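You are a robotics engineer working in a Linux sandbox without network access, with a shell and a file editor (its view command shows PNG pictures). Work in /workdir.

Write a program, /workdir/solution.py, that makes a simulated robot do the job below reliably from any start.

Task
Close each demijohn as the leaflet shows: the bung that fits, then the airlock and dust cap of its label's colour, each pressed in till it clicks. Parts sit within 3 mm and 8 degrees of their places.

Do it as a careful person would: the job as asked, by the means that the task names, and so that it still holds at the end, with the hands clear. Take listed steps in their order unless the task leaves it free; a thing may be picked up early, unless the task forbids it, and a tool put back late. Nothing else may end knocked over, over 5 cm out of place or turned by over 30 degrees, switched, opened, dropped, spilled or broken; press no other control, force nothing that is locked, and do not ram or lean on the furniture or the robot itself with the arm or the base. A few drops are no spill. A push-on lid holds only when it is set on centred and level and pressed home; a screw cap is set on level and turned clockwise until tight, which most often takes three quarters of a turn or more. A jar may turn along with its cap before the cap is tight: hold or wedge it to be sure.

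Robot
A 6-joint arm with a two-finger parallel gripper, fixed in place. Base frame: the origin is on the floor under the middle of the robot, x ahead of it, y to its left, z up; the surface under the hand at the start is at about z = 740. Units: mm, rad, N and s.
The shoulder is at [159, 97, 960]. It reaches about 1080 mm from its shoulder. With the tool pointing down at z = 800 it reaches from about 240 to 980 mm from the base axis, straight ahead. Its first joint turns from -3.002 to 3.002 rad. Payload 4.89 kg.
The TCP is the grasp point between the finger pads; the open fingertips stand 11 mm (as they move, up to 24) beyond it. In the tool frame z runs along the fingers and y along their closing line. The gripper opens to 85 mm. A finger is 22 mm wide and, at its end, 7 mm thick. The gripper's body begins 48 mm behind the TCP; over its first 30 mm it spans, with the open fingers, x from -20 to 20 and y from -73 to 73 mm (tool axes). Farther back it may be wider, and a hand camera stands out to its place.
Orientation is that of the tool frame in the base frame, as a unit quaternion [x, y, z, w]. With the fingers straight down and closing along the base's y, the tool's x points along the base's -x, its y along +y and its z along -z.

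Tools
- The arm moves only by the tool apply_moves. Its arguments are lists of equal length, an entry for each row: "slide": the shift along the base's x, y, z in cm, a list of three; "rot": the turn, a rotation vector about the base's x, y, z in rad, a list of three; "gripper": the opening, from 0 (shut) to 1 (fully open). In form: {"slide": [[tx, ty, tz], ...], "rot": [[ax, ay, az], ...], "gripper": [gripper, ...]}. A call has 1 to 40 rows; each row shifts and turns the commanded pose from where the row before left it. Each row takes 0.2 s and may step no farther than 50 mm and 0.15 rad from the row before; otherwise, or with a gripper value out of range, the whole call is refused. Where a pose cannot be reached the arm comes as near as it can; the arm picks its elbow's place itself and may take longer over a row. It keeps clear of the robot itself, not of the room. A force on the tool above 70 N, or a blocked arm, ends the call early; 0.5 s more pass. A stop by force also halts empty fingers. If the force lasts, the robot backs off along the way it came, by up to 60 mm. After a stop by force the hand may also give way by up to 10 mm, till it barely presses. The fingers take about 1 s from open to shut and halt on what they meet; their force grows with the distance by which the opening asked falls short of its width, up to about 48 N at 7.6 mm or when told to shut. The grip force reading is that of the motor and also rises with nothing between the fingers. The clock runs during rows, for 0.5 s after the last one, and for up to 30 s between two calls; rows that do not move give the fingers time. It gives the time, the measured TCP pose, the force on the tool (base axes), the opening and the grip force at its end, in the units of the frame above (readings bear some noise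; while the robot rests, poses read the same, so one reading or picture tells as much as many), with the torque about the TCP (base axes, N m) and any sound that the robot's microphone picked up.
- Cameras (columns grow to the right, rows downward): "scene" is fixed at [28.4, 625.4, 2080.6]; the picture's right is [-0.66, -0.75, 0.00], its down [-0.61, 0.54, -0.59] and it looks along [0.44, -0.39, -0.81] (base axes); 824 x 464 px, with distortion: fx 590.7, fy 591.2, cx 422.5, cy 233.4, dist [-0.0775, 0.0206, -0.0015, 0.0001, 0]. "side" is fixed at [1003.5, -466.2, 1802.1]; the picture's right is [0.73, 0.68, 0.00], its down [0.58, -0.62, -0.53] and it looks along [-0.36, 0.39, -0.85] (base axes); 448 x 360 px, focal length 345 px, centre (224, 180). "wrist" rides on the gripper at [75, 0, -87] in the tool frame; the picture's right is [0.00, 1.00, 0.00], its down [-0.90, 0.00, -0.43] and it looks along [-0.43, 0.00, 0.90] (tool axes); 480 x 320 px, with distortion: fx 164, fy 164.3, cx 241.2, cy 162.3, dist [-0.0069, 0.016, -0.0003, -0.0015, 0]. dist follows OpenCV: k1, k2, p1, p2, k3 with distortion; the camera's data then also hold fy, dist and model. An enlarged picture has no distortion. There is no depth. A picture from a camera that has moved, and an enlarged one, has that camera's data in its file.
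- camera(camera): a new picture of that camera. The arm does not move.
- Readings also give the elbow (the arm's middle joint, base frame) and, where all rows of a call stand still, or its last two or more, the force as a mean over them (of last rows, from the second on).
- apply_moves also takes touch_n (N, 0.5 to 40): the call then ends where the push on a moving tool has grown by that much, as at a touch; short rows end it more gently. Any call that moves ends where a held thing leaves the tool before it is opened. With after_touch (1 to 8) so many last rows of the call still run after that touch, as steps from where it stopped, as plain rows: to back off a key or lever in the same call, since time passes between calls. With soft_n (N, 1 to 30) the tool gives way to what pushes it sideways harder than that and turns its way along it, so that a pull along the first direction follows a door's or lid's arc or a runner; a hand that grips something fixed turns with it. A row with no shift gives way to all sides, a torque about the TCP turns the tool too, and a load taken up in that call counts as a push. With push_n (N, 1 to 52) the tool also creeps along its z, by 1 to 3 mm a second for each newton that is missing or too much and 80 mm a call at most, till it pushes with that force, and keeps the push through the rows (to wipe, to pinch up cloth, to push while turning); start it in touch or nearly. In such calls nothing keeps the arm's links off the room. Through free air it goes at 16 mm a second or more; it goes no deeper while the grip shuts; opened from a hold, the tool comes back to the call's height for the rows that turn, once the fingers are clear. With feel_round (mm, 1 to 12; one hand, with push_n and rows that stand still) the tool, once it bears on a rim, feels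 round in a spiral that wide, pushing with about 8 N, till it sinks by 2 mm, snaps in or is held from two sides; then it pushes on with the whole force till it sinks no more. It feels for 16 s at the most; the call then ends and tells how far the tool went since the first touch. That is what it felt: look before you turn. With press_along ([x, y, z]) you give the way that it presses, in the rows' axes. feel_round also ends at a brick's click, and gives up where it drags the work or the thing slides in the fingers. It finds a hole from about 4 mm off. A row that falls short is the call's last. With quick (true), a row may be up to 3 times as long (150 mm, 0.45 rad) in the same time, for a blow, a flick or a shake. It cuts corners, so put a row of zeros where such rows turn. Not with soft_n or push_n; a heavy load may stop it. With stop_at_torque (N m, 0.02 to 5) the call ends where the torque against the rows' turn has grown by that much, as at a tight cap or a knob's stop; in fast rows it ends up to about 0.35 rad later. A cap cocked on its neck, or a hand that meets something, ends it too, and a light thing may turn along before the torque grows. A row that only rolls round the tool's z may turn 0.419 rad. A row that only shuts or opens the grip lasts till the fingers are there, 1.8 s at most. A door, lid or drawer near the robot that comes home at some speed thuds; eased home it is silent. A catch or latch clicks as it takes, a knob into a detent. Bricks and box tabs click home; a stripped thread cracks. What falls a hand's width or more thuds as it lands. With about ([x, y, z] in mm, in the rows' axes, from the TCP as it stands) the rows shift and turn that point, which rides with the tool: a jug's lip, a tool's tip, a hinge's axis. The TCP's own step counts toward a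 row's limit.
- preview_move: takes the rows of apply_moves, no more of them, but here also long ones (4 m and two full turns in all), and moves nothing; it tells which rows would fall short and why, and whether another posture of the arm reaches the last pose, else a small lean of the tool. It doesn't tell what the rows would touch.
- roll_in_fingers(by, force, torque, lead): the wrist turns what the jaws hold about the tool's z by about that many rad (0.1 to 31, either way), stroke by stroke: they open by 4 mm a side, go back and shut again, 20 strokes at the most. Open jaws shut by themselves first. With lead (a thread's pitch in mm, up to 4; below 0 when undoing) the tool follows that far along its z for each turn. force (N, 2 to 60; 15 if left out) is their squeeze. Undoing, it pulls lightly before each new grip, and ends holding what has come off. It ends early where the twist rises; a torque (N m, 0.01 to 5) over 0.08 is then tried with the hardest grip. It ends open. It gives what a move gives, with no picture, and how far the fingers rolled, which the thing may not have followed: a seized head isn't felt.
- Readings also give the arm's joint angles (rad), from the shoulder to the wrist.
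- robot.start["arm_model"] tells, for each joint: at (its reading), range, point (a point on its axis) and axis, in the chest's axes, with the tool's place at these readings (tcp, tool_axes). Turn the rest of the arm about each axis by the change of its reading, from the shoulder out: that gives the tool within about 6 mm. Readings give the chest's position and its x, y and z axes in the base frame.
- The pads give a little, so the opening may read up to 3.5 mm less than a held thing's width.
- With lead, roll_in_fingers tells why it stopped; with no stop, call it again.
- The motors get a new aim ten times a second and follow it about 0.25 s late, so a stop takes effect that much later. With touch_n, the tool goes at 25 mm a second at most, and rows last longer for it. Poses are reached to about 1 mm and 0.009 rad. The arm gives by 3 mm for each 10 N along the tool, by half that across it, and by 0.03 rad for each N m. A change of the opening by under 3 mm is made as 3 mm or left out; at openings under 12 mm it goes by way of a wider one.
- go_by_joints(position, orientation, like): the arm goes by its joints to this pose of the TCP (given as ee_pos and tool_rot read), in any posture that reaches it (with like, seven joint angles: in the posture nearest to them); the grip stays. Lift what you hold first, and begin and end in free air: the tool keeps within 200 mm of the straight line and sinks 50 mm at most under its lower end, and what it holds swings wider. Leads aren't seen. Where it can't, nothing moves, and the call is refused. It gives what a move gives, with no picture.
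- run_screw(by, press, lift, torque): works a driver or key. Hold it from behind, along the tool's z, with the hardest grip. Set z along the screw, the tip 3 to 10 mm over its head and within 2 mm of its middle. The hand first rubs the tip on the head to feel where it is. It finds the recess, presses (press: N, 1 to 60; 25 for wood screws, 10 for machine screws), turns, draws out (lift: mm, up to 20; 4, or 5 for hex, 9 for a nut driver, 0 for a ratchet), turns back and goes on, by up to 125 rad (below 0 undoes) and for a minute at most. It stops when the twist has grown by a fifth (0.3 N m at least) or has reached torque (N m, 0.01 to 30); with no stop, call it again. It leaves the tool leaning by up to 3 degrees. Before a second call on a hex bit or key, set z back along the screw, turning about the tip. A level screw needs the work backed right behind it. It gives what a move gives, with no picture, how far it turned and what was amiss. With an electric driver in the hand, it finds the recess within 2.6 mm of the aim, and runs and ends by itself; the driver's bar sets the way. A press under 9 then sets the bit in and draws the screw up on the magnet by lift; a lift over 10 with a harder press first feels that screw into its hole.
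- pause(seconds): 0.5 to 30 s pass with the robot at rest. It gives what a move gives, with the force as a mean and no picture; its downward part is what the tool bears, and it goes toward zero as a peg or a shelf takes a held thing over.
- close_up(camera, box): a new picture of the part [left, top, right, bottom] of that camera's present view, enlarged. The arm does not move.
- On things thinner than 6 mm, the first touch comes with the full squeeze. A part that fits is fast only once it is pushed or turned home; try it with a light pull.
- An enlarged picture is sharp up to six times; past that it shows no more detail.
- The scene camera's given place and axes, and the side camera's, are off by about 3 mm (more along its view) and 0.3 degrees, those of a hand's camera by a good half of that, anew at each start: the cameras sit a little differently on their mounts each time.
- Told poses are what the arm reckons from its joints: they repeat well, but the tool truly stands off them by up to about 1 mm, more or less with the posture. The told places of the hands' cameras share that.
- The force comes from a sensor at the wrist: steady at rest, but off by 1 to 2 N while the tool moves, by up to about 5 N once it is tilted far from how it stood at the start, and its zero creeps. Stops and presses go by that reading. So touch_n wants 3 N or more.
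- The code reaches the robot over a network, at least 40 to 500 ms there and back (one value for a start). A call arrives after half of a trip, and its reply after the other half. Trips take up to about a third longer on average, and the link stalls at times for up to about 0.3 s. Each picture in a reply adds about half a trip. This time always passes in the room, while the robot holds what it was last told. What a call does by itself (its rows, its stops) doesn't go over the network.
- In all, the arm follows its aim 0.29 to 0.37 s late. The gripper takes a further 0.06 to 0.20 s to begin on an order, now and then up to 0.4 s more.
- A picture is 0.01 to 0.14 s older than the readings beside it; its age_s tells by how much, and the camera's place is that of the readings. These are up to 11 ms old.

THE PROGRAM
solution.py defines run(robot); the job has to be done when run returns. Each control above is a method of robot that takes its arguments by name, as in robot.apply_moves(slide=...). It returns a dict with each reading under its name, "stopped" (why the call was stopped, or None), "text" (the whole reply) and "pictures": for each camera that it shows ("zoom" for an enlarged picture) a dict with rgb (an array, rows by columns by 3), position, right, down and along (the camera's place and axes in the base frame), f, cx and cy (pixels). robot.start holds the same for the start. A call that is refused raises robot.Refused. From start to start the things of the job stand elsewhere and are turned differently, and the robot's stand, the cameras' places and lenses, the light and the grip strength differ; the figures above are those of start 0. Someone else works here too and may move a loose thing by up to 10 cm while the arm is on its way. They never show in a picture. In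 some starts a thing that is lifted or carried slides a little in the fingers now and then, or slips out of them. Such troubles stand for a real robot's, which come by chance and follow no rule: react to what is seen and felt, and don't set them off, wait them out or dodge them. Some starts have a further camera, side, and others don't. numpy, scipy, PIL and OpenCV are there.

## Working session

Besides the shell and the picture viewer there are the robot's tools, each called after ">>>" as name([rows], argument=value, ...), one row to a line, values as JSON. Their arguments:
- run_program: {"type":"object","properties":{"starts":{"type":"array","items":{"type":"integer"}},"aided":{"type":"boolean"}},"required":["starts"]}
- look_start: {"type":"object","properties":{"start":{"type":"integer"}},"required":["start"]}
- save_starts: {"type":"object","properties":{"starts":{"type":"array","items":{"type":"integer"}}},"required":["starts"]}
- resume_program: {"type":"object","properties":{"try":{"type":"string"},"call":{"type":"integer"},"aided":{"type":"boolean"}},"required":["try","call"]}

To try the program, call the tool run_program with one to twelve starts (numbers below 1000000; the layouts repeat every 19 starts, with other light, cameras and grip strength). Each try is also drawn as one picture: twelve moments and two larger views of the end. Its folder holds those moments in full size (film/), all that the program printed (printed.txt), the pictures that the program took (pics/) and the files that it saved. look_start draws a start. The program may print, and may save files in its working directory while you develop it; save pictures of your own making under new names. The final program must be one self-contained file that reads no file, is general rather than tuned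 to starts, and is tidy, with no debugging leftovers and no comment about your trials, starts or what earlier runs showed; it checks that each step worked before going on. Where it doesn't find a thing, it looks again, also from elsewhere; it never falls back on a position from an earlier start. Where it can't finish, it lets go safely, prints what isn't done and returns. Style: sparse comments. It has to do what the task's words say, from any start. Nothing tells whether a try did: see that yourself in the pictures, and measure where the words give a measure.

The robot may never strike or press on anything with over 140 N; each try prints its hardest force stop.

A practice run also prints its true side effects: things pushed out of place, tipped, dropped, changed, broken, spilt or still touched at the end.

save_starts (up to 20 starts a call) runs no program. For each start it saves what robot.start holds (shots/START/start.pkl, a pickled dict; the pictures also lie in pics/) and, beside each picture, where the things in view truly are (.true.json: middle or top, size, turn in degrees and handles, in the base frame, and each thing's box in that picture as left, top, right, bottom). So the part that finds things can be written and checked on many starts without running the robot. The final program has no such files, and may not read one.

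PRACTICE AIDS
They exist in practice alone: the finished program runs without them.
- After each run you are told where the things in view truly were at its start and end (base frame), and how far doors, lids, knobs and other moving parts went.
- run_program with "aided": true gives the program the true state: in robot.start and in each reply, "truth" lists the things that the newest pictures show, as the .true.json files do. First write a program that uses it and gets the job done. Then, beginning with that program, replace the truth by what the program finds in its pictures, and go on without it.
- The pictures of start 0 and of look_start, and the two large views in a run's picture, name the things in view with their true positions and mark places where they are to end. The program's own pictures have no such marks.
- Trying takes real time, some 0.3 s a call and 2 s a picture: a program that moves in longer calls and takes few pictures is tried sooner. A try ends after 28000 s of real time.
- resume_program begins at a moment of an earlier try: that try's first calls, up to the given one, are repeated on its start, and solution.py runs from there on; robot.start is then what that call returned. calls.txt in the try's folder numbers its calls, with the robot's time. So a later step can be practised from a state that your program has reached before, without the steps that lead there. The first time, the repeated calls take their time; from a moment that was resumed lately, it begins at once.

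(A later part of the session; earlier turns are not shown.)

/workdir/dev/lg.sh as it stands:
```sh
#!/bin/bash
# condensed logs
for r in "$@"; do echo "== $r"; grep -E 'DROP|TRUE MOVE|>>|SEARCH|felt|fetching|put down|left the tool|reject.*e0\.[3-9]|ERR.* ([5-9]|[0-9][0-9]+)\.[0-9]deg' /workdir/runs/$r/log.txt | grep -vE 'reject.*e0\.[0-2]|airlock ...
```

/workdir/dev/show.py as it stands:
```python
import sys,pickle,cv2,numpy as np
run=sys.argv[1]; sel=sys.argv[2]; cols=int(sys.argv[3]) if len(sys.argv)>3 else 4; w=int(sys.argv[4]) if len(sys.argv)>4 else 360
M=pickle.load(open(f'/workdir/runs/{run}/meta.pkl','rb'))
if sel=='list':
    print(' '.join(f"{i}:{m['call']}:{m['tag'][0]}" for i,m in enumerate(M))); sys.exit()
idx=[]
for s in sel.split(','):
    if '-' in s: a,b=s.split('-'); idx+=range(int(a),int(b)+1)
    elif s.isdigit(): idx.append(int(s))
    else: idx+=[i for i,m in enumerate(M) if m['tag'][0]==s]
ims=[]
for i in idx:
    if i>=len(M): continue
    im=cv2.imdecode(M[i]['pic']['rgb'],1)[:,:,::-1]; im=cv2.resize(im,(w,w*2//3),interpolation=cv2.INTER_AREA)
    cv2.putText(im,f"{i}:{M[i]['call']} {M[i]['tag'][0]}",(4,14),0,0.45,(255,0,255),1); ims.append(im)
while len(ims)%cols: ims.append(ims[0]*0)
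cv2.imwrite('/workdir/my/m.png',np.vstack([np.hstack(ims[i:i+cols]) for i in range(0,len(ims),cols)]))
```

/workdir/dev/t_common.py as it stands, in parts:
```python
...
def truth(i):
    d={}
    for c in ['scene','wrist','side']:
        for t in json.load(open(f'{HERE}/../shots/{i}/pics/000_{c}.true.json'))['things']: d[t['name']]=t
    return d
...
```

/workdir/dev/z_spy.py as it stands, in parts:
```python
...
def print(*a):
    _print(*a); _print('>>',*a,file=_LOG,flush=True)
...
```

View /workdir/my/m.png

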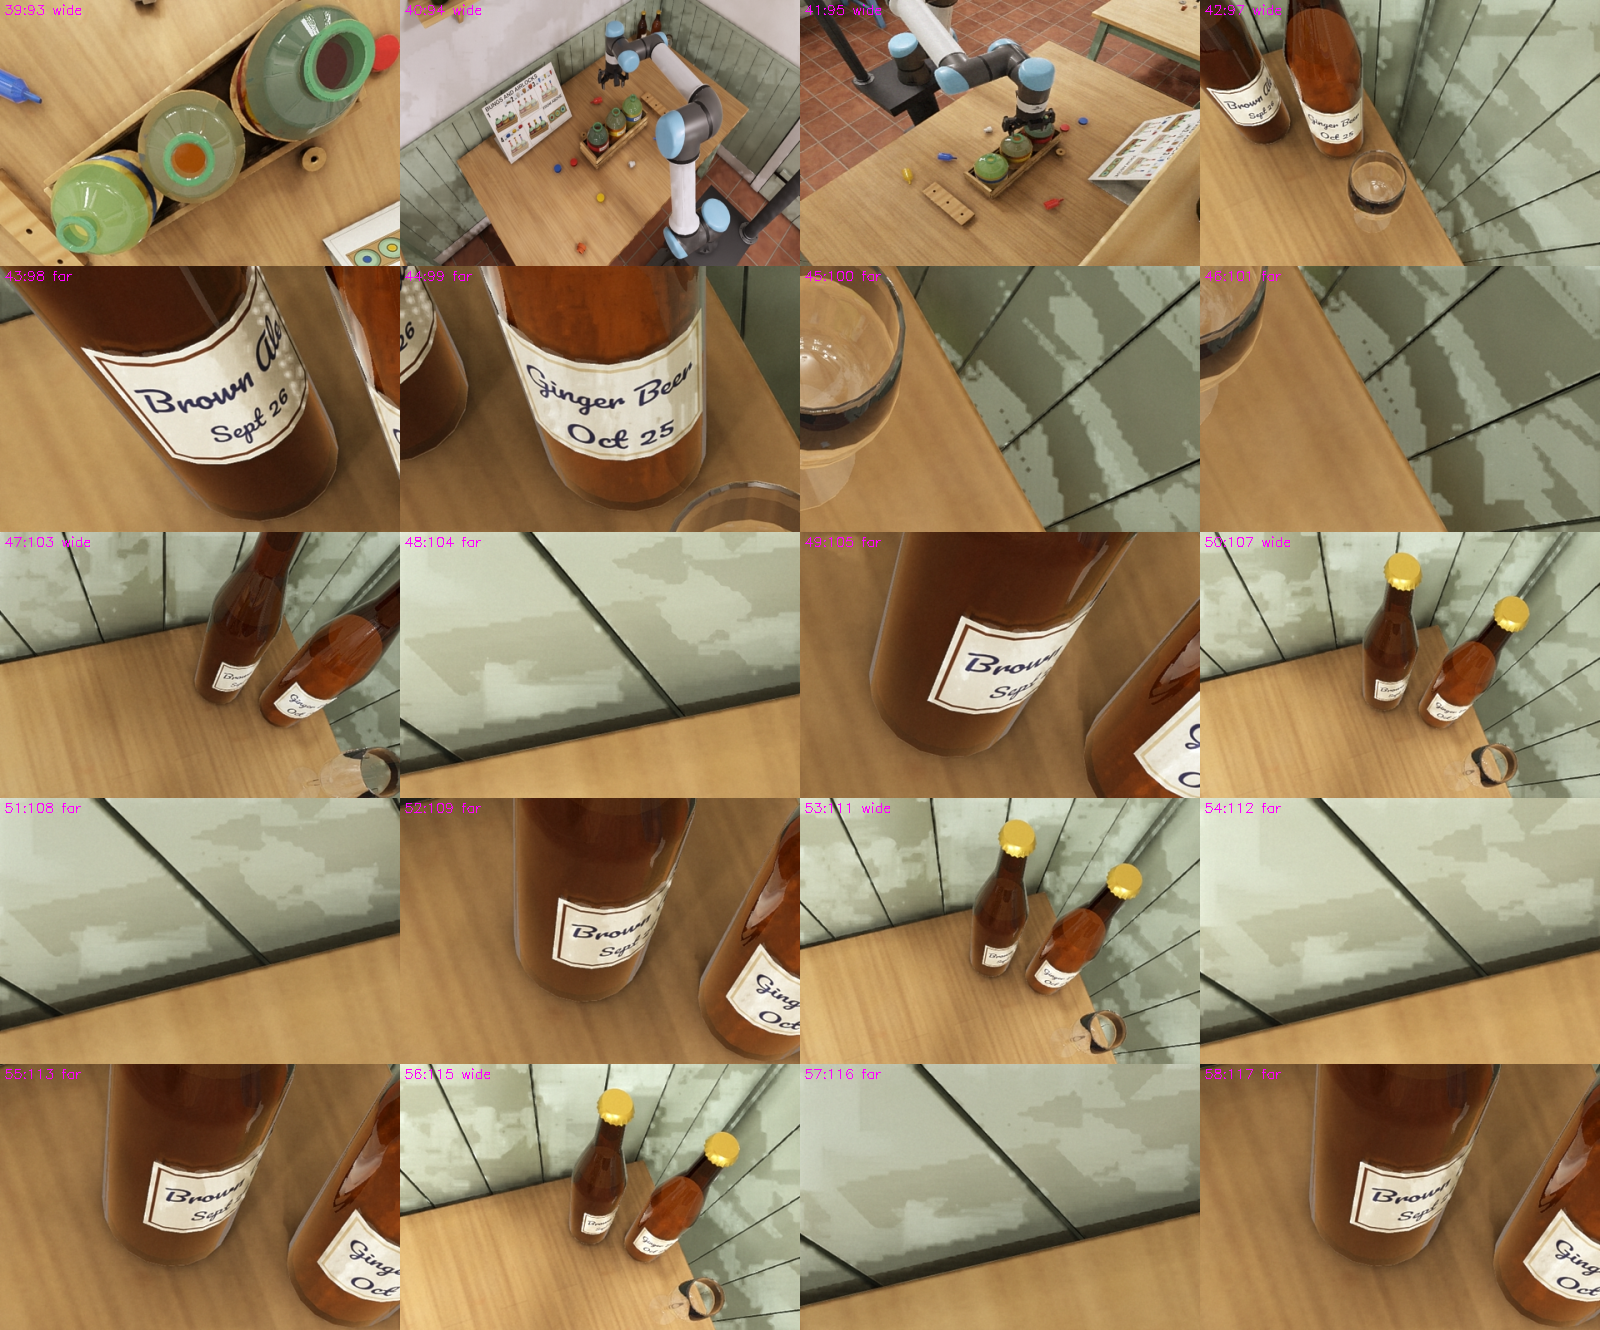

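```bash
cd /workdir; W=190 dev/lg.sh 014_start5 | head -70; W=190 dev/lg.sh 014_start8 | head -70
```

```text
== 014_start5
[42 p25 t113.2] fetching yellow airlock
[49 p26 t132.9] put down yellow airlock
[49 p26 t132.9] DROP yellow airlock 18
>> yellow airlock: the move was stopped (forced drop)
[51 p26 t141.8] SEARCH yellow airlock [ 627.  -292.6  830.8]
[54 p26 t147.8] TRUE MOVE cork bung [652.0, -353.0, 755.0] [669.0, -252.0, 755.0] 0
[54 p26 t147.8] TRUE MOVE yellow airlock [509.0, -752.0, 756.0] [538.0, -520.0, 756.0] 90
>> yellow airlock: the yellow airlock can't be grasped where it lies
[55 p28 t147.8] SEARCH yellow airlock [ 536.9 -518.8  755.5]
>> yellow airlock: the yellow airlock can't be grasped where it lies
[58 p30 t154.2] SEARCH yellow airlock [ 538.1 -519.8  756.2]
>> yellow airlock: the yellow airlock can't be grasped where it lies
[61 p32 t159.6] fetching blue dust cap
[68 p33 t184.0] put down blue dust cap
[68 p33 t184.0] DROP blue dust cap 9
>> blue dust cap: the move was stopped (forced drop)
[70 p33 t190.7] SEARCH blue dust cap [ 655.1 -443.6  866.2]
[73 p33 t196.1] TRUE MOVE blue dust cap [600.0, -632.0, 747.0] [687.0, -537.0, 747.0] 180
[81 p36 t218.2] put down blue dust cap
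[95 p38 t257.9] DROP silicone bung 10
>> silicone bung: the move was stopped (forced drop)
[97 p38 t264.9] SEARCH silicone bung [ 285.5 -740.5 1068.8]
[127 p56 t334.8] reject silicone bung e0.37 f0.84 s0.48 [  147.1 -1412.    754.6] [-1.  -0.2 -0. ] 
[128 p57 t334.8] reject silicone bung e0.32 f0.94 s0.38 [ -128.2 -1230.9   754.3] [-0.7  0.7 -0. ] 
[130 p59 t334.8] reject silicone bung e0.30 f0.86 s0.37 [  251.1 -1405.5   754.4] [-0.5  0.8  0.3] 
>> silicone bung: the silicone bung was not found
[143 p65 t384.6] SEARCH cork bung [ 652.1 -352.5  755.1]
[154 p68 t410.0] DROP cork bung 8
>> cork bung: the move was stopped (forced drop)
[156 p68 t416.5] SEARCH cork bung [ 570.1 -575.6  983.5]
[167 p71 t443.5] put down cork bung
[189 p76 t506.7] felt 8.7 [-1.9  0.3  6.1] [ 0.9 -3.5 -8.7]
[209 p77 t552.7] DROP rubber bung 19
>> rubber bung: the move was stopped (forced drop)
[211 p77 t561.4] SEARCH rubber bung [ 487.2 -618.  1036.5]
>> rubber bung: the rubber bung can't be grasped where it lies
[219 p82 t573.7] SEARCH rubber bung [  639.4 -1048.6   754.1]
>> rubber bung: the rubber bung can't be grasped where it lies
[222 p84 t577.9] SEARCH rubber bung [  639.8 -1048.5   754.4]
>> rubber bung: the rubber bung can't be grasped where it lies
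[225 p86 t581.8] SEARCH rubber bung [  639.7 -1048.3   754.6]
>> rubber bung: the rubber bung can't be grasped where it lies
[228 p88 t585.7] SEARCH rubber bung [  639.5 -1048.5   754.3]
>> rubber bung: the rubber bung can't be grasped where it lies
[231 p90 t589.6] SEARCH rubber bung [  639.6 -1048.2   754.5]
>> rubber bung: the rubber bung can't be grasped where it lies
[234 p92 t593.5] SEARCH rubber bung [  639.7 -1048.4   754.4]
>> rubber bung: the rubber bung can't be grasped where it lies
[237 p94 t597.4] SEARCH rubber bung [  639.7 -1048.1   754.6]
>> rubber bung: the rubber bung can't be grasped where it lies
[240 p96 t601.4] SEARCH rubber bung [  639.6 -1048.6   754.5]
>> rubber bung: the rubber bung can't be grasped where it lies
[243 p98 t605.2] SEARCH rubber bung [  639.5 -1048.2   754.6]
>> rubber bung: the rubber bung can't be grasped where it lies
[246 p100 t609.1] SEARCH rubber bung [  639.8 -1048.5   754.5]
>> rubber bung: the rubber bung can't be grasped where it lies
[249 p102 t613.0] SEARCH rubber bung [  639.6 -1048.3   754.7]
>> rubber bung: the rubber bung can't be grasped where it lies
[252 p104 t616.8] SEARCH rubber bung [  639.6 -1048.2   754.7]
>> rubber bung: the rubber bung can't be grasped where it lies
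[255 p106 t620.7] SEARCH rubber bung [  639.6 -1048.1   754.7]
[258 p108 t624.6] fetching rubber bung
>> rubber bung: the rubber bung can't be grasped where it lies
[258 p108 t624.6] SEARCH rubber bung [  639.6 -1048.3   754.7]
>> rubber bung: the rubber bung can't be grasped where it lies
[261 p110 t628.5] SEARCH rubber bung [  639.7 -1048.9   754.4]
>> rubber bung: the rubber bung can't be grasped where it lies
[264 p112 t632.3] SEARCH rubber bung [  639.9 -1048.3   754.5]
>> rubber bung: the rubber bung can't be grasped where it lies
== 014_start8
[11 p5 t28.6] reject rubber bung e0.33 f0.14 s0.00 [334.6 606.5 759.2] [0. 0. 1.] ERR [136.6 -73.5   4.2] 0.0deg
[46 p23 t126.1] DROP silicone bung 17
>> silicone bung: the move was stopped (forced drop)
[48 p23 t134.4] SEARCH silicone bung [ 651.6  381.3 1046.5]
[51 p23 t139.3] TRUE MOVE silicone bung [231.0, 799.0, 755.0] [956.0, 629.0, 753.0] 74
[56 p28 t149.4] reject silicone bung e0.31 f0.34 s0.12 [   7.4 1115.2  754.7] [ 0.6 -0.6 -0.5] ERR [-948.6  486.2    1.7] 111.5deg
[66 p33 t176.4] reject silicone bung e0.33 f0.91 s0.56 [ 852.2 -286.5  754.8] [ 0.9  0.4 -0. ] ERR [-103.8 -915.5    1.8] 38.6deg
[72 p37 t191.8] accept silicone bung e0.63 f0.76 s0.00 [956.5 627.5 754.5] [-0.6 -0.7  0.3] ERR [ 0.5 -1.5  1.5] 145.2deg
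>> silicone bung: the silicone bung can't be grasped where it lies
[72 p37 t191.8] SEARCH silicone bung [956.5 627.5 754.5]
[75 p39 t199.8] accept silicone bung e0.61 f0.76 s0.00 [956.2 628.4 754. ] [-0.6 -0.7  0.3] ERR [ 0.2 -0.6  1. ] 145.2deg
>> silicone bung: the silicone bung can't be grasped where it lies
[75 p39 t199.8] SEARCH silicone bung [956.2 628.4 754. ]
[78 p41 t205.8] accept silicone bung e0.62 f0.75 s0.00 [956.5 628.5 754.4] [-0.6 -0.7  0.3] ERR [ 0.5 -0.5  1.4] 145.3deg
>> silicone bung: the silicone bung can't be grasped where it lies
[78 p41 t205.8] SEARCH silicone bung [956.5 628.5 754.4]
[81 p43 t212.1] accept silicone bung e0.62 f0.74 s0.00 [956.4 628.4 753.9] [-0.6 -0.7  0.3] ERR [ 0.4 -0.6  0.9] 145.6deg
>> silicone bung: the silicone bung can't be grasped where it lies
[81 p43 t212.1] SEARCH silicone bung [956.4 628.4 753.9]
[90 p50 t227.6] accept silicone bung e0.40 f0.86 s0.36 [1240.7  196.   754.2] [-0.3 -1.  -0. ] ERR [ 284.7 -433.     1.2] 160.2deg
>> silicone bung: the silicone bung can't be grasped where it lies
[90 p50 t227.6] SEARCH silicone bung [1240.7  196.   754.2]
[93 p52 t238.4] reject silicone bung e0.32 f0.82 s0.23 [1214.1  307.8  754.5] [ 0.7 -0.7 -0. ] ERR [ 258.1 -321.2    1.5] 105.2deg
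[94 p53 t238.4] reject silicone bung e0.32 f0.73 s0.27 [1234.3  191.3  754.6] [0.8 0.5 0.4] ERR [ 278.3 -437.7    1.6] 30.0deg
[102 p59 t265.2] accept silicone bung e0.34 f0.92 s0.36 [1241.8  165.7  754.2] [ 0.7  0.8 -0. ] ERR [ 285.8 -463.3    1.2] 20.3deg
>> silicone bung: the silicone bung can't be grasped where it lies
[102 p59 t265.2] SEARCH silicone bung [1241.8  165.7  754.2]
[105 p61 t276.7] reject silicone bung e0.33 f0.84 s0.25 [1214.7  311.6  754.6] [ 0.8 -0.7 -0. ] ERR [ 258.7 -317.4    1.6] 102.0deg
[112 p67 t292.0] accept silicone bung e0.38 f0.82 s0.21 [1228.   275.3  754.6] [0.3 1.  0. ] ERR [ 272.  -353.7    1.6] 21.1deg
>> silicone bung: the silicone bung can't be grasped where it lies
[112 p67 t292.0] SEARCH silicone bung [1228.   275.3  754.6]
[115 p69 t299.0] accept silicone bung e0.35 f0.78 s0.17 [1216.5  300.   754.4] [ 0.4 -0.9  0. ] ERR [ 260.5 -329.     1.4] 123.6deg
>> silicone bung: the silicone bung can't be grasped where it lies
[115 p69 t299.0] SEARCH silicone bung [1216.5  300.   754.4]
[118 p71 t305.4] accept silicone bung e0.38 f0.78 s0.21 [1220.1  292.6  754.1] [0.8 0.3 0.5] ERR [ 264.1 -336.4    1.1] 38.5deg
>> silicone bung: the silicone bung can't be grasped where it lies
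[118 p71 t305.4] SEARCH silicone bung [1220.1  292.6  754.1]
[121 p73 t311.8] accept silicone bung e0.35 f0.79 s0.15 [1218.   297.8  754.4] [ 0.3 -0.9  0. ] ERR [ 262.  -331.2    1.4] 128.9deg
>> silicone bung: the silicone bung can't be grasped where it lies
[121 p73 t311.8] SEARCH silicone bung [1218.   297.8  754.4]
[124 p75 t318.3] accept silicone bung e0.38 f0.82 s0.19 [1220.6  292.7  754.6] [0.8 0.4 0.5] ERR [ 264.6 -336.3    1.6] 34.6deg
>> silicone bung: the silicone bung can't be grasped where it lies
[124 p75 t318.3] SEARCH silicone bung [1220.6  292.7  754.6]
[128 p78 t324.6] accept silicone bung e0.38 f0.85 s0.23 [1234.9  203.4  754. ] [-0.1 -1.   0. ] ERR [ 278.9 -425.6    1. ] 153.4deg
>> silicone bung: the silicone bung can't be grasped where it lies
[128 p78 t324.6] SEARCH silicone bung [1234.9  203.4  754. ]
[131 p80 t334.6] accept silicone bung e0.38 f0.81 s0.20 [1221.9  301.6  754.6] [0.7 0.5 0.5] ERR [ 265.9 -327.4    1.6] 29.2deg
>> silicone bung: the silicone bung can't be grasped where it lies
[139 p81 t362.4] DROP rubber bung 7
>> rubber bung: the move was stopped (forced drop)
[141 p81 t368.7] SEARCH rubber bung [ 436.4  598.6 1008.7]
[144 p81 t373.6] TRUE MOVE rubber bung [198.0, 680.0, 755.0] [470.0, 659.0, 758.0] 74
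[146 p84 t373.6] accept rubber bung e0.46 f0.95 s0.00 [468.5 658.3 759.2] [0.9 0.4 0.3] ERR [-1.5 -0.7  1.2] 148.3deg
[149 p85 t386.5] accept rubber bung e0.45 f0.96 s0.00 [468.7 657.7 758.6] [0.9 0.4 0.3] ERR [-1.3 -1.3  0.6] 149.4deg
>> rubber bung: it isn't clear how the rubber bung sits in the fingers
>> rubber bung: it isn't clear how the rubber bung sits in the fingers
>> rubber bung: it isn't clear how the rubber bung sits in the fingers
>> rubber bung: it isn't clear how the rubber bung sits in the fingers
[179 p93 t452.9] felt 8.5 [3.9 3.6 8.2] [ 0.7  2.4 -8.5]
[197 p94 t495.6] DROP cork bung 14
>> cork bung: the move was stopped (forced drop)
[199 p94 t503.4] SEARCH cork bung [ 428.4  550.2 1036.4]
[202 p94 t508.4] TRUE MOVE cork bung [222.0, 568.0, 755.0] [287.0, 634.0, 756.0] 74
[216 p105 t536.8] accept cork bung e0.38 f1.00 s1.00 [674.  320.1 757.1] [-0.7  0.7  0.2] ERR [ 387.  -313.9    1.1] 149.8deg
>> cork bung: the cork bung can't be grasped where it lies
[216 p105 t536.8] SEARCH cork bung [674.  320.1 757.1]
[219 p107 t548.4] accept cork bung e0.37 f1.00 s1.00 [812.7 291.9 757.9] [0.7 0.7 0.2] ERR [ 525.7 -342.1    1.9] 90.8deg
[222 p108 t561.7] SEARCH cork bung [812.7 291.9 757.9]
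[241 p120 t601.4] reject cork bung e0.34 f1.00 s1.00 [681.3 339.3 756.9] [-0.7  0.7  0.3] ERR [ 394.3 -294.7    0.9] 148.9deg
```

```bash
cd /workdir; grep -H -B3 -A3 'left the tool' runs/01[234]*/log.txt | cut -c1-230 | sed 's/log.txt//' | head -90
```

```text
runs/013_start3/-[185 p42 t451.5] felt 20.1 [-1.  -1.4  8.8] [  4.   -1.2 -20.1]
runs/013_start3/-[190 p43 t465.7] accept blue dust cap e0.73 f0.97 s0.00 [791.2 281.6 747.2] [0. 0. 1.] ERR [-0.8 -1.4  0.2] 0.0deg
runs/013_start3/-[194 p43 t474.4] picked blue dust cap straight True hold [-0.5  0.  22. ] [ 0.3 -0.  -0.9] gap 37.6 30.7
runs/013_start3/:[195 p43 t478.2] HEARD thud STOP stopped in row 15: the held thing left the tool; the commanded pose is now the measured one gap 31.7 at [805.7, 20.7, 1002.6] F [0.3, 1.3, 0.0]
runs/013_start3/:>> blue dust cap: the move was stopped (stopped in row 15: the held thing left the tool; the commanded pose is now the measured one)
runs/013_start3/-[196 p43 t479.9] SEARCH blue dust cap [ 805.7   20.8 1002.6]
runs/013_start3/-[199 p43 t484.7] TRUE MOVE blue dust cap [792.0, 283.0, 747.0] [831.0, 61.0, 747.0] 180
runs/013_start3/-[200 p45 t484.7] accept blue dust cap e0.69 f0.96 s0.00 [831.2  60.7 747. ] [0. 0. 1.] ERR [ 0.2 -0.3  0. ] 180.0deg
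runs/013_start3/-[203 p46 t490.9] accept blue dust cap e0.68 f0.92 s0.00 [830.7  61.  747. ] [0. 0. 1.] ERR [-0.3 -0.   0. ] 180.0deg
runs/013_start3/-[207 p46 t499.7] picked blue dust cap straight True hold [-1.3  0.  20.7] [ 0.3 -0.  -1. ] gap 37.1 25.7
runs/013_start3/:[208 p46 t502.1] HEARD thud STOP stopped in row 8: the held thing left the tool; the commanded pose is now the measured one gap 32.0 at [793.1, -83.2, 1005.4] F [0.3, 0.6, -0.3]
runs/013_start3/:>> blue dust cap: the move was stopped (stopped in row 8: the held thing left the tool; the commanded pose is now the measured one)
runs/013_start3/-[209 p46 t503.8] SEARCH blue dust cap [ 793.1  -83.2 1005.3]
runs/013_start3/-[212 p46 t508.6] TRUE MOVE blue dust cap [831.0, 61.0, 747.0] [803.0, -69.0, 747.0] 180
runs/013_start3/-[213 p48 t508.6] accept blue dust cap e0.72 f0.97 s0.00 [802.4 -70.5 747.5] [0. 0. 1.] ERR [-0.6 -1.5  0.5] 180.0deg
--
runs/013_start3/-[254 p58 t650.5] hold blue dust cap ['e0.63 f0.95 s0.00', 'e0.63 f0.95 s0.00'] moved [-0.5  0.  -0.1] turned 0.0 gap 36.5 24.3 ERR [-0.8 -1.1  0.2] 179.2deg
runs/013_start3/-[260 p59 t662.5] accept blue dust cap e0.69 f0.95 s0.00 [395.1 420.  746.3] [0. 0. 1.] ERR [-0.9 -1.  -0.7] 180.0deg
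runs/013_start3/-[264 p59 t671.3] picked blue dust cap straight True hold [ 0.   0.  18.3] [ 0. -0. -1.] gap 36.5 22.7
runs/013_start3/:[265 p59 t674.1] HEARD thud STOP stopped in row 9: the held thing left the tool; the commanded pose is now the measured one gap 32.0 at [657.1, 324.6, 945.9] F [0.2, 0.6, 0.8]
runs/013_start3/:>> blue dust cap: the move was stopped (stopped in row 9: the held thing left the tool; the commanded pose is now the measured one)
runs/013_start3/-[266 p59 t675.8] SEARCH blue dust cap [657.1 324.7 945.9]
runs/013_start3/-[269 p59 t681.0] TRUE MOVE blue dust cap [396.0, 421.0, 747.0] [636.0, 380.0, 747.0] 180
runs/013_start3/-[270 p61 t681.0] accept blue dust cap e0.72 f0.94 s0.00 [636.  379.4 747.3] [0. 0. 1.] ERR [ 0.  -0.6  0.3] 180.0deg
--
runs/013_start3/-[364 p82 t992.3] hold blue dust cap ['e0.55 f0.98 s0.02', 'e0.63 f0.96 s0.00'] moved [ 0.2 -0.1  2.1] turned 0.0 gap 36.8 24.2 ERR [ 0.4  0.2 -2.1] 179.9deg
runs/013_start3/-[370 p83 t1003.6] accept blue dust cap e0.68 f0.94 s0.00 [394.  418.4 746.5] [0. 0. 1.] ERR [-0.  -0.6 -0.5] 180.0deg
runs/013_start3/-[374 p83 t1012.7] picked blue dust cap straight True hold [ 0.4 -0.  17.9] [-0. -0. -1.] gap 36.8 21.2
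runs/013_start3/:[375 p83 t1017.5] HEARD thud STOP stopped in row 19: the held thing left the tool; the commanded pose is now the measured one gap 32.0 at [788.9, 51.8, 1155.8] F [0.2, 0.0, 1.2]
runs/013_start3/:>> blue dust cap: the move was stopped (stopped in row 19: the held thing left the tool; the commanded pose is now the measured one)
runs/013_start3/-[376 p83 t1019.2] SEARCH blue dust cap [ 789.    51.8 1155.9]
runs/013_start3/-[379 p83 t1024.3] TRUE MOVE blue dust cap [394.0, 419.0, 747.0] [813.0, 96.0, 747.0] 180
runs/013_start3/-[380 p85 t1024.3] accept blue dust cap e0.69 f0.94 s0.00 [813.   94.6 746.8] [0. 0. 1.] ERR [ 0.  -1.4 -0.2] 180.0deg
--
runs/014_start0/-[301 p136 t734.4] accept red airlock e0.52 f0.84 s0.00 [ 986.  -101.4  756.3] [-1.   0.3  0. ] ERR [ 1.  -0.4  0.3] 0.0deg
runs/014_start0/-[305 p136 t743.2] picked red airlock straight False hold [-14.5  -0.   12.1] [ 1.  -0.  -0.1] gap 31.7 47.8
runs/014_start0/-[305 p136 t743.2] put down red airlock
runs/014_start0/:[306 p136 t747.6] HEARD thud STOP stopped in row 17: the held thing left the tool; the commanded pose is now the measured one gap 0.0 at [839.1, 233.5, 875.0] F [-1.2, -1.1, 0.2]
runs/014_start0/:>> red airlock: the move was stopped (stopped in row 17: the held thing left the tool; the commanded pose is now the measured one)
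runs/014_start0/-[307 p136 t749.2] SEARCH red airlock [839.2 233.4 874.9]
runs/014_start0/-[310 p136 t755.9] TRUE MOVE red airlock [985.0, -101.0, 756.0] [904.0, 283.0, 756.0] 90
runs/014_start0/-[311 p138 t755.9] accept red airlock e0.46 f0.89 s0.00 [905.3 283.9 755.9] [-1.  -0.1  0. ] ERR [ 1.3  0.9 -0.1] 179.5deg
--
runs/014_start0/-[430 p174 t1049.7] accept red dust cap e0.59 f0.77 s0.00 [395.2 429.6 746.5] [ 0.  0. -1.] ERR [-0.8 -0.4 -0.5] 0.0deg
runs/014_start0/-[434 p174 t1059.2] picked red dust cap straight False hold [-5.  -0.  22.8] [-0.7 -0.   0.7] gap 38.0 27.8
runs/014_start0/-[434 p174 t1059.2] put down red dust cap
runs/014_start0/:[435 p174 t1064.8] HEARD None STOP stopped in row 25: the held thing left the tool; the commanded pose is now the measured one gap 31.4 at [361.3, 464.4, 812.0] F [-1.1, 0.1, 1.9]
runs/014_start0/:>> red dust cap: the move was stopped (stopped in row 25: the held thing left the tool; the commanded pose is now the measured one)
runs/014_start0/-[436 p174 t1066.4] SEARCH red dust cap [361.2 464.3 812.1]
runs/014_start0/-[439 p174 t1073.3] TRUE MOVE red dust cap [396.0, 430.0, 747.0] [434.0, 447.0, 747.0] 0
runs/014_start0/-[440 p176 t1073.3] accept red dust cap e0.65 f0.93 s0.00 [434.3 449.  747.9] [0. 0. 1.] ERR [0.3 2.  0.9] 0.0deg
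--
runs/014_start17/-[90 p38 t228.5] accept blue dust cap e0.58 f0.92 s0.00 [887.8  62.3 746.4] [ 0.  0. -1.] ERR [-0.2 -1.7 -0.6] 0.0deg
runs/014_start17/-[94 p38 t237.5] picked blue dust cap straight False hold [ 1.4  0.  21.9] [0.3 0.  1. ] gap 37.2 32.8
runs/014_start17/-[94 p38 t237.5] put down blue dust cap
runs/014_start17/:[95 p38 t240.7] HEARD None STOP stopped in row 8: the held thing left the tool; the commanded pose is now the measured one gap 32.0 at [852.8, 170.5, 962.0] F [-0.4, 0.3, -0.1]
runs/014_start17/:>> blue dust cap: the move was stopped (stopped in row 8: the held thing left the tool; the commanded pose is now the measured one)
runs/014_start17/-[96 p38 t242.2] SEARCH blue dust cap [852.7 170.7 961.9]
runs/014_start17/-[99 p38 t248.4] TRUE MOVE blue dust cap [888.0, 64.0, 747.0] [969.0, 150.0, 747.0] 180
runs/014_start17/-[100 p40 t248.4] accept blue dust cap e0.60 f0.95 s0.00 [968.4 148.9 747. ] [ 0.  0. -1.] ERR [-0.6 -1.1 -0. ] 0.0deg
--
runs/014_start17/-[227 p89 t525.4] hold silicone bung ['e0.32 f0.33 s0.99', 'e0.13 f0.74 s0.78', 'e0.03 f0.75 s0.77', 'e-0.08 f0.45 s0.91', 'e0.10 f0.87 s0.84', 'e0.05 f0.45 s0.90'] moved [0. 0. 0.] turned 0.0 gap 25.6 18.8
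runs/014_start17/->> silicone bung: it isn't clear how the silicone bung sits in the fingers
runs/014_start17/-[228 p89 t528.1] put down silicone bung
runs/014_start17/:[229 p89 t535.3] HEARD None STOP stopped in row 33: the held thing left the tool; the commanded pose is now the measured one gap 23.1 at [539.9, 106.6, 834.6] F [-0.8, 0.3, -1.0]
runs/014_start17/:>> cork bung: the move was stopped (stopped in row 33: the held thing left the tool; the commanded pose is now the measured one)
runs/014_start17/-[233 p90 t546.9] accept cork bung e0.51 f0.99 s1.00 [782.9 305.2 755.6] [0. 0. 1.] ERR [-0.1 -0.8  0.6] 0.0deg
runs/014_start17/-[237 p90 t555.3] picked cork bung straight True hold [ 1.6  0.  19.7] [-0.2  0.  -1. ] gap 34.5 42.1
runs/014_start17/-[237 p90 t555.3] DROP cork bung 4
```

```bash
cd /workdir; sed -n '/DROP rubber/,/DROP cork/p' runs/014_start8/log.txt | cut -c1-260; python3 dev/show.py 014_start8 84-99 4 400
```

```text
[139 p81 t362.4] DROP rubber bung 7
[140 p81 t367.0] HEARD None STOP forced drop gap 33.5 at [436.4, 598.6, 1008.7] F [-0.1, 0.3, 0.0]
>> rubber bung: the move was stopped (forced drop)
[141 p81 t368.7] SEARCH rubber bung [ 436.4  598.6 1008.7]
[144 p81 t373.6] TRUE MOVE rubber bung [198.0, 680.0, 755.0] [470.0, 659.0, 758.0] 74
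[145 p83 t373.6] reject rubber bung e0.20 f0.18 s0.02 [354.3 606.4 755. ] [ 0.  0. -1.] ERR [-115.7  -52.6   -3. ] 106.0deg
[146 p84 t373.6] accept rubber bung e0.46 f0.95 s0.00 [468.5 658.3 759.2] [0.9 0.4 0.3] ERR [-1.5 -0.7  1.2] 148.3deg
[149 p85 t386.5] accept rubber bung e0.45 f0.96 s0.00 [468.7 657.7 758.6] [0.9 0.4 0.3] ERR [-1.3 -1.3  0.6] 149.4deg
[153 p85 t396.0] picked rubber bung straight True hold [ 7.5 -0.  18.1] [-0.9  0.  -0.3] gap 36.8 12.8
[155 p86 t403.0] hold rubber bung ['e0.26 f0.74 s0.01', 'e0.28 f0.79 s0.07', 'e0.17 f0.82 s0.06', 'e0.27 f0.86 s0.01', 'e0.22 f0.84 s0.02', 'e0.12 f0.76 s0.04'] moved [0. 0. 0.] turned 0.0 gap 36.8 13.3 ERR [-1.2 -0.8 -1.6] 0.8deg
>> rubber bung: it isn't clear how the rubber bung sits in the fingers
[158 p87 t408.5] hold rubber bung ['e0.24 f0.73 s0.02', 'e0.31 f0.76 s0.02', 'e0.20 f0.82 s0.11', 'e0.26 f0.80 s0.02', 'e0.23 f0.76 s0.03', 'e0.09 f0.74 s0.05'] moved [0. 0. 0.] turned 0.0 gap 36.8 11.9 ERR [-1.3 -0.8 -1.5] 0.8deg
>> rubber bung: it isn't clear how the rubber bung sits in the fingers
[161 p88 t414.1] hold rubber bung ['e0.25 f0.77 s0.02', 'e0.34 f0.71 s0.02', 'e0.21 f0.82 s0.06', 'e0.26 f0.86 s0.01', 'e0.22 f0.73 s0.04', 'e0.14 f0.79 s0.06'] moved [0. 0. 0.] turned 0.0 gap 36.8 12.9 ERR [-1.1 -0.8 -1. ] 1.9deg
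>> rubber bung: it isn't clear how the rubber bung sits in the fingers
[164 p89 t419.6] hold rubber bung ['e0.22 f0.71 s0.02', 'e0.35 f0.73 s0.01', 'e0.34 f0.70 s0.02', 'e0.27 f0.82 s0.07', 'e0.23 f0.71 s0.02', 'e0.14 f0.75 s0.05'] moved [ 2.1  1.8 -4.5] turned 6.2 gap 36.8 13.4 ERR [-6.1 -2.6 -1.4] 4.2deg
[166 p90 t424.8] hold rubber bung ['e0.26 f0.76 s0.02', 'e0.27 f0.75 s0.01', 'e0.25 f0.77 s0.02', 'e0.31 f0.77 s0.01', 'e0.20 f0.79 s0.05', 'e0.12 f0.76 s0.04'] moved [0. 0. 0.] turned 0.0 gap 36.8 12.6 ERR [-6.  -2.7 -1.2] 3.7deg
>> rubber bung: it isn't clear how the rubber bung sits in the fingers
[169 p91 t430.4] hold rubber bung ['e0.28 f0.65 s0.01', 'e0.29 f0.79 s0.00', 'e0.25 f0.72 s0.05', 'e0.29 f0.81 s0.01', 'e0.21 f0.73 s0.02', 'e0.15 f0.73 s0.04'] moved [-4.  -0.9  5.3] turned 3.6 gap 36.8 13.3 ERR [-0.4  0.7  0. ] 1.3deg
[171 p92 t435.4] hold rubber bung ['e0.30 f0.84 s0.02', 'e0.37 f0.79 s0.01', 'e0.23 f0.86 s0.14', 'e0.28 f0.86 s0.02', 'e0.16 f0.91 s0.03', 'e0.09 f0.83 s0.05'] moved [-0.1 -0.2 -0.3] turned 0.0 gap 36.8 13.0 ERR [-0.5  0.8 -0. ] 0.9deg
[172 p93 t435.4] mouth off [-0.7 -1.2 -0.1]
[172 p93 t435.4] mouth e0.47 f0.74 s0.24 
[178 p93 t448.6] depth rubber bung 1.6 [3.9 2.6 2.3]
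[179 p93 t452.9] HEARD None STOP stopped in row 3: it sank and bears again, or is held from two sides; the commanded pose is now the measured one gap 40.0 at [426.4, 534.7, 954.2] F [2.6, 2.0, 1.6]
[179 p93 t452.9] felt 8.5 [3.9 3.6 8.2] [ 0.7  2.4 -8.5]
[185 p93 t469.7] touch top [-0.4 -0.2  1.1] [0.  0.2 1.1]
[188 p93 t474.3] HEARD snap STOP None gap 13.7 at [437.2, 543.9, 975.2] F [-3.6, -2.5, 19.1]
[188 p93 t474.3] pressed [437.2 543.9 975.2] [-3.5 -2.5 18.9] True
[188 p93 t474.3] top at [-0.8 -0.3 -0.1]
[193 p94 t485.5] accept cork bung e0.41 f0.97 s1.00 [221.4 567.3 756.2] [0. 0. 1.] ERR [-0.6 -0.7  1.2] 0.0deg
[197 p94 t495.6] picked cork bung straight True hold [ 0.5  0.  18.4] [ 0. -0. -1.] gap 32.8 25.2
[197 p94 t495.6] DROP cork bung 14
```

View /workdir/my/m.png

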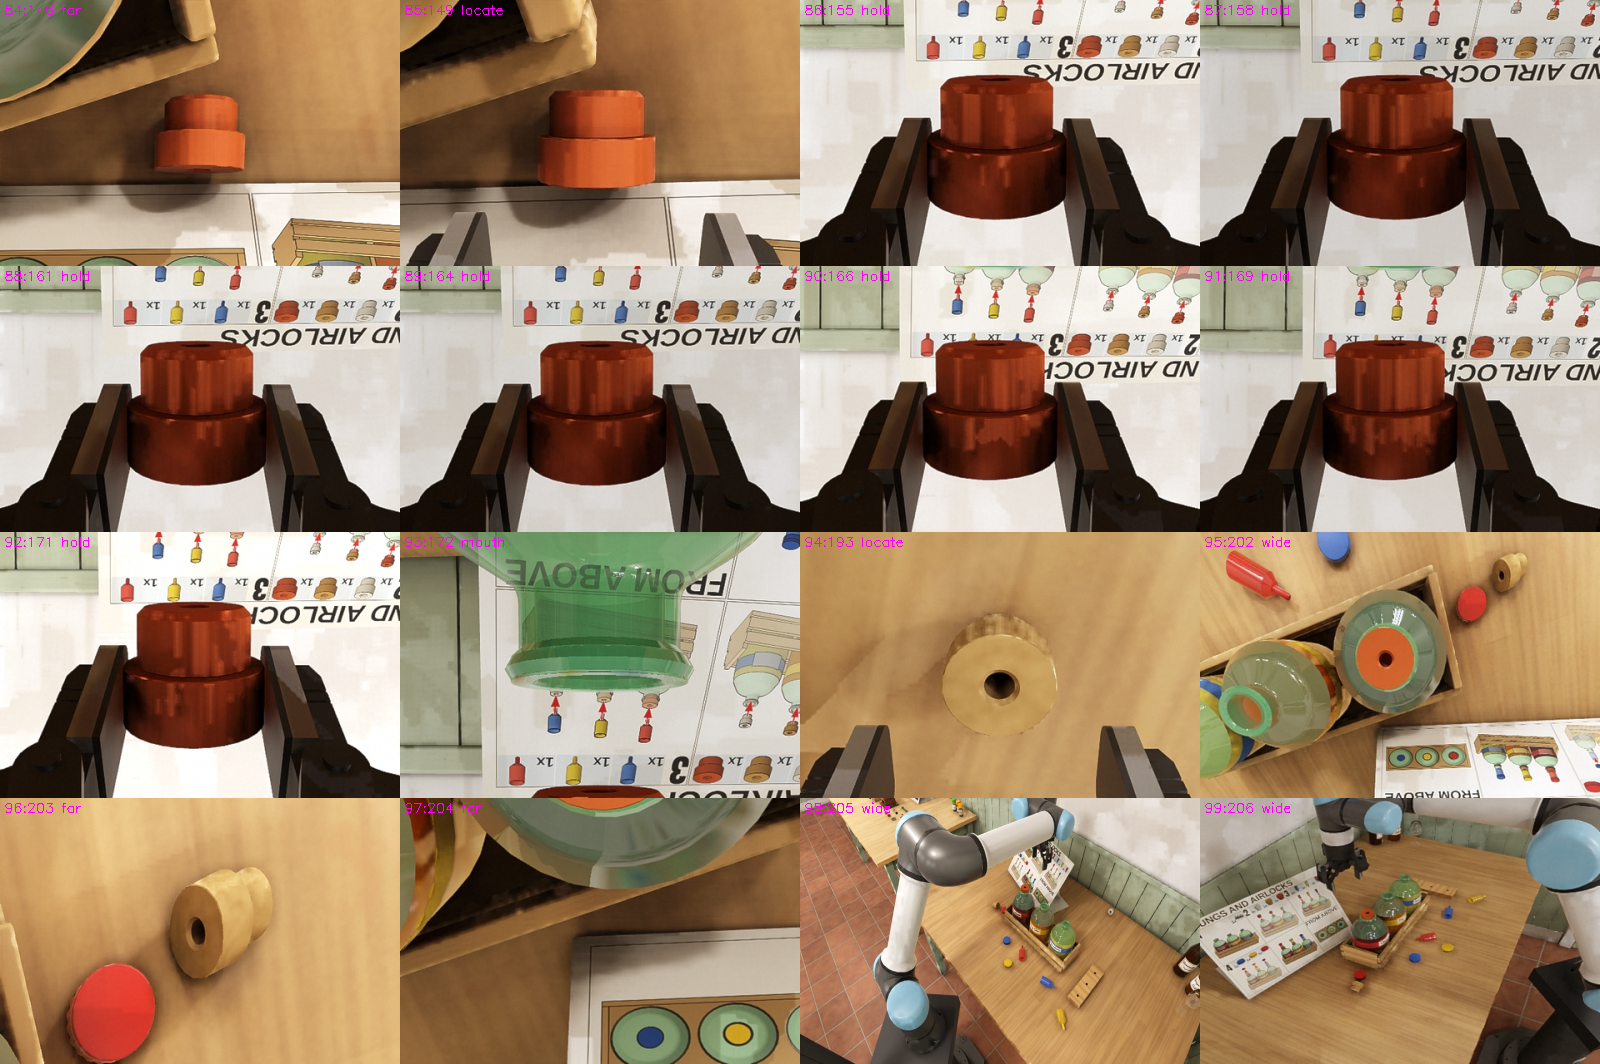

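```bash
cd /workdir; ls runs/*/meta.pkl; cat > dev/t_d1.py <<'E'
exec(open('/workdir/dev/t_common.py').read())
import collections
c=collections.Counter()
for i in range(38):
    for n,t in truth(i).items():
        if any(k in n for k in('airlock','bung','cap')) and 'block' not in n: c[(n.split()[-1],t['tilt'],t['centre'][2])]+=1
print(c)
E
python3 dev/t_d1.py; sed -n '/DROP silicone/,$p' runs/014_start17/log.txt | grep -E 'hold|picked|accept|DROP|>>' | head -30 | cut -c1-250
```

```text
runs/006_start14/meta.pkl
runs/006_start16/meta.pkl
runs/008_start14/meta.pkl
runs/008_start16/meta.pkl
runs/009_start14/meta.pkl
runs/009_start16/meta.pkl
runs/012_start14/meta.pkl
runs/012_start3/meta.pkl
runs/013_start14/meta.pkl
runs/013_start3/meta.pkl
runs/014_start0/meta.pkl
runs/014_start17/meta.pkl
runs/014_start5/meta.pkl
runs/014_start8/meta.pkl
Counter({('bung', 0, 755.0): 114, ('cap', 0, 747.0): 114, ('airlock', 90, 756.0): 113})
[175 p73 t427.4] DROP silicone bung 5
>> silicone bung: the move was stopped (forced drop)
[181 p75 t437.7] accept silicone bung e0.50 f0.73 s0.00 [578.6 191.  753.9] [-0.9  0.3  0. ] ERR [-0.4 -1.  -0.1] 2.4deg
[184 p76 t450.6] accept silicone bung e0.60 f0.92 s0.00 [579.5 190.8 754. ] [-0.9  0.3 -0. ] ERR [ 0.5 -1.2  0. ] 0.3deg
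[188 p76 t459.6] picked silicone bung straight True hold [ 6.1 -0.  21.1] [-0.9 -0.  -0.5] gap 25.6 18.0
[191 p77 t469.3] hold silicone bung ['e0.33 f0.27 s0.99', 'e0.01 f0.71 s0.73', 'e0.02 f0.70 s0.72', 'e-0.10 f0.46 s0.92', 'e-0.05 f0.30 s0.98', 'e0.06 f0.41 s0.90'] moved [0. 0. 0.] turned 0.0 gap 25.6 18.6 ERR [-0. -1. -0.] 0.0deg
>> silicone bung: it isn't clear how the silicone bung sits in the fingers
[194 p78 t474.1] hold silicone bung ['e0.33 f0.35 s0.95', 'e-0.15 f0.47 s0.96', 'e0.00 f0.77 s0.77', 'e-0.02 f0.49 s0.83', 'e0.08 f0.81 s0.81', 'e0.04 f0.46 s0.88'] moved [0. 0. 0.] turned 0.0 gap 25.6 18.5 ERR [-0.2 -0.9 -0.2] 0.0deg
>> silicone bung: it isn't clear how the silicone bung sits in the fingers
[197 p79 t478.6] hold silicone bung ['e0.31 f0.26 s0.93', 'e0.12 f0.65 s0.67', 'e0.16 f0.79 s0.76', 'e0.09 f0.42 s0.80', 'e-0.07 f0.35 s0.94', 'e0.08 f0.38 s0.92'] moved [0. 0. 0.] turned 0.0 gap 25.6 18.4 ERR [ 0.1 -0.3 -0.3] 0.0deg
>> silicone bung: it isn't clear how the silicone bung sits in the fingers
[200 p80 t483.3] hold silicone bung ['e0.32 f0.29 s0.97', 'e0.19 f0.32 s0.95', 'e-0.00 f0.78 s0.80', 'e-0.11 f0.44 s0.90', 'e-0.06 f0.37 s0.97', 'e0.05 f0.43 s0.83'] moved [0. 0. 0.] turned 0.0 gap 25.6 18.5 ERR [-0.2 -0.8 -0.3] 0.0deg
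>> silicone bung: it isn't clear how the silicone bung sits in the fingers
[203 p81 t488.2] hold silicone bung ['e0.32 f0.36 s0.97', 'e-0.09 f0.42 s0.89', 'e-0.09 f0.36 s0.92', 'e-0.11 f0.43 s0.88', 'e-0.04 f0.40 s0.92', 'e0.04 f0.46 s0.92'] moved [0. 0. 0.] turned 0.0 gap 25.6 18.5 ERR [-0.3 -0.7 -0.3] 0.0deg
>> silicone bung: it isn't clear how the silicone bung sits in the fingers
[206 p82 t492.8] hold silicone bung ['e0.23 f0.35 s0.96', 'e0.22 f0.72 s0.79', 'e-0.06 f0.66 s0.82', 'e0.04 f0.52 s0.82', 'e-0.01 f0.46 s0.95', 'e0.04 f0.53 s0.90'] moved [0. 0. 0.] turned 0.0 gap 25.6 18.3 ERR [-0.1 -1.  -0.5] 0.0deg
>> silicone bung: it isn't clear how the silicone bung sits in the fingers
[209 p83 t497.5] hold silicone bung ['e0.32 f0.32 s0.97', 'e0.08 f0.88 s0.81', 'e0.09 f0.93 s0.83', 'e0.07 f0.42 s0.80', 'e-0.10 f0.32 s0.95', 'e0.05 f0.45 s0.84'] moved [0. 0. 0.] turned 0.0 gap 25.6 18.5 ERR [-0.1 -1.  -0.6] 0.5deg
>> silicone bung: it isn't clear how the silicone bung sits in the fingers
[212 p84 t502.1] hold silicone bung ['e0.33 f0.37 s0.97', 'e0.26 f0.58 s0.43', 'e0.03 f0.79 s0.82', 'e0.08 f0.47 s0.87', 'e0.10 f0.75 s0.83', 'e0.06 f0.49 s0.76'] moved [0. 0. 0.] turned 0.0 gap 25.6 18.9 ERR [ 0.1 -0.3 -0.6] 0.0deg
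>> silicone bung: it isn't clear how the silicone bung sits in the fingers
[215 p85 t506.8] hold silicone bung ['e0.34 f0.36 s0.98', 'e0.26 f0.75 s0.81', 'e-0.02 f0.72 s0.76', 'e-0.11 f0.45 s0.89', 'e-0.01 f0.35 s0.95', 'e0.01 f0.39 s0.89'] moved [0. 0. 0.] turned 0.0 gap 25.6 19.1 ERR [-0.1 -1.  -0.6] 0.0deg
>> silicone bung: it isn't clear how the silicone bung sits in the fingers
[218 p86 t511.5] hold silicone bung ['e0.32 f0.38 s0.98', 'e-0.05 f0.34 s0.98', 'e0.02 f0.35 s0.97', 'e0.15 f0.52 s0.73', 'e-0.09 f0.46 s0.95', 'e0.07 f0.46 s0.92'] moved [0. 0. 0.] turned 0.0 gap 25.6 18.6 ERR [ 0.2 -0.3  0.4] 0.0deg
>> silicone bung: it isn't clear how the silicone bung sits in the fingers
[221 p87 t516.1] hold silicone bung ['e0.31 f0.41 s0.97', 'e-0.06 f0.60 s0.79', 'e0.15 f0.69 s0.74', 'e-0.04 f0.44 s0.88', 'e-0.01 f0.40 s0.96', 'e0.03 f0.41 s0.89'] moved [0. 0. 0.] turned 0.0 gap 25.6 18.9 ERR [-0.  -0.9  0.4] 0.0deg
>> silicone bung: it isn't clear how the silicone bung sits in the fingers
[224 p88 t520.8] hold silicone bung ['e0.32 f0.34 s0.99', 'e0.10 f0.76 s0.76', 'e0.02 f0.83 s0.78', 'e-0.00 f0.40 s0.97', 'e-0.05 f0.49 s0.97', 'e-0.04 f0.41 s0.99'] moved [0. 0. 0.] turned 0.0 gap 25.6 19.2 ERR [ 0.1 -0.   0.4] 0.5deg
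>> silicone bung: it isn't clear how the silicone bung sits in the fingers
[227 p89 t525.4] hold silicone bung ['e0.32 f0.33 s0.99', 'e0.13 f0.74 s0.78', 'e0.03 f0.75 s0.77', 'e-0.08 f0.45 s0.91', 'e0.10 f0.87 s0.84', 'e0.05 f0.45 s0.90'] moved [0. 0. 0.] turned 0.0 gap 25.6 18.8 ERR [-0.6 -0.5  0.1] 0.0deg
```

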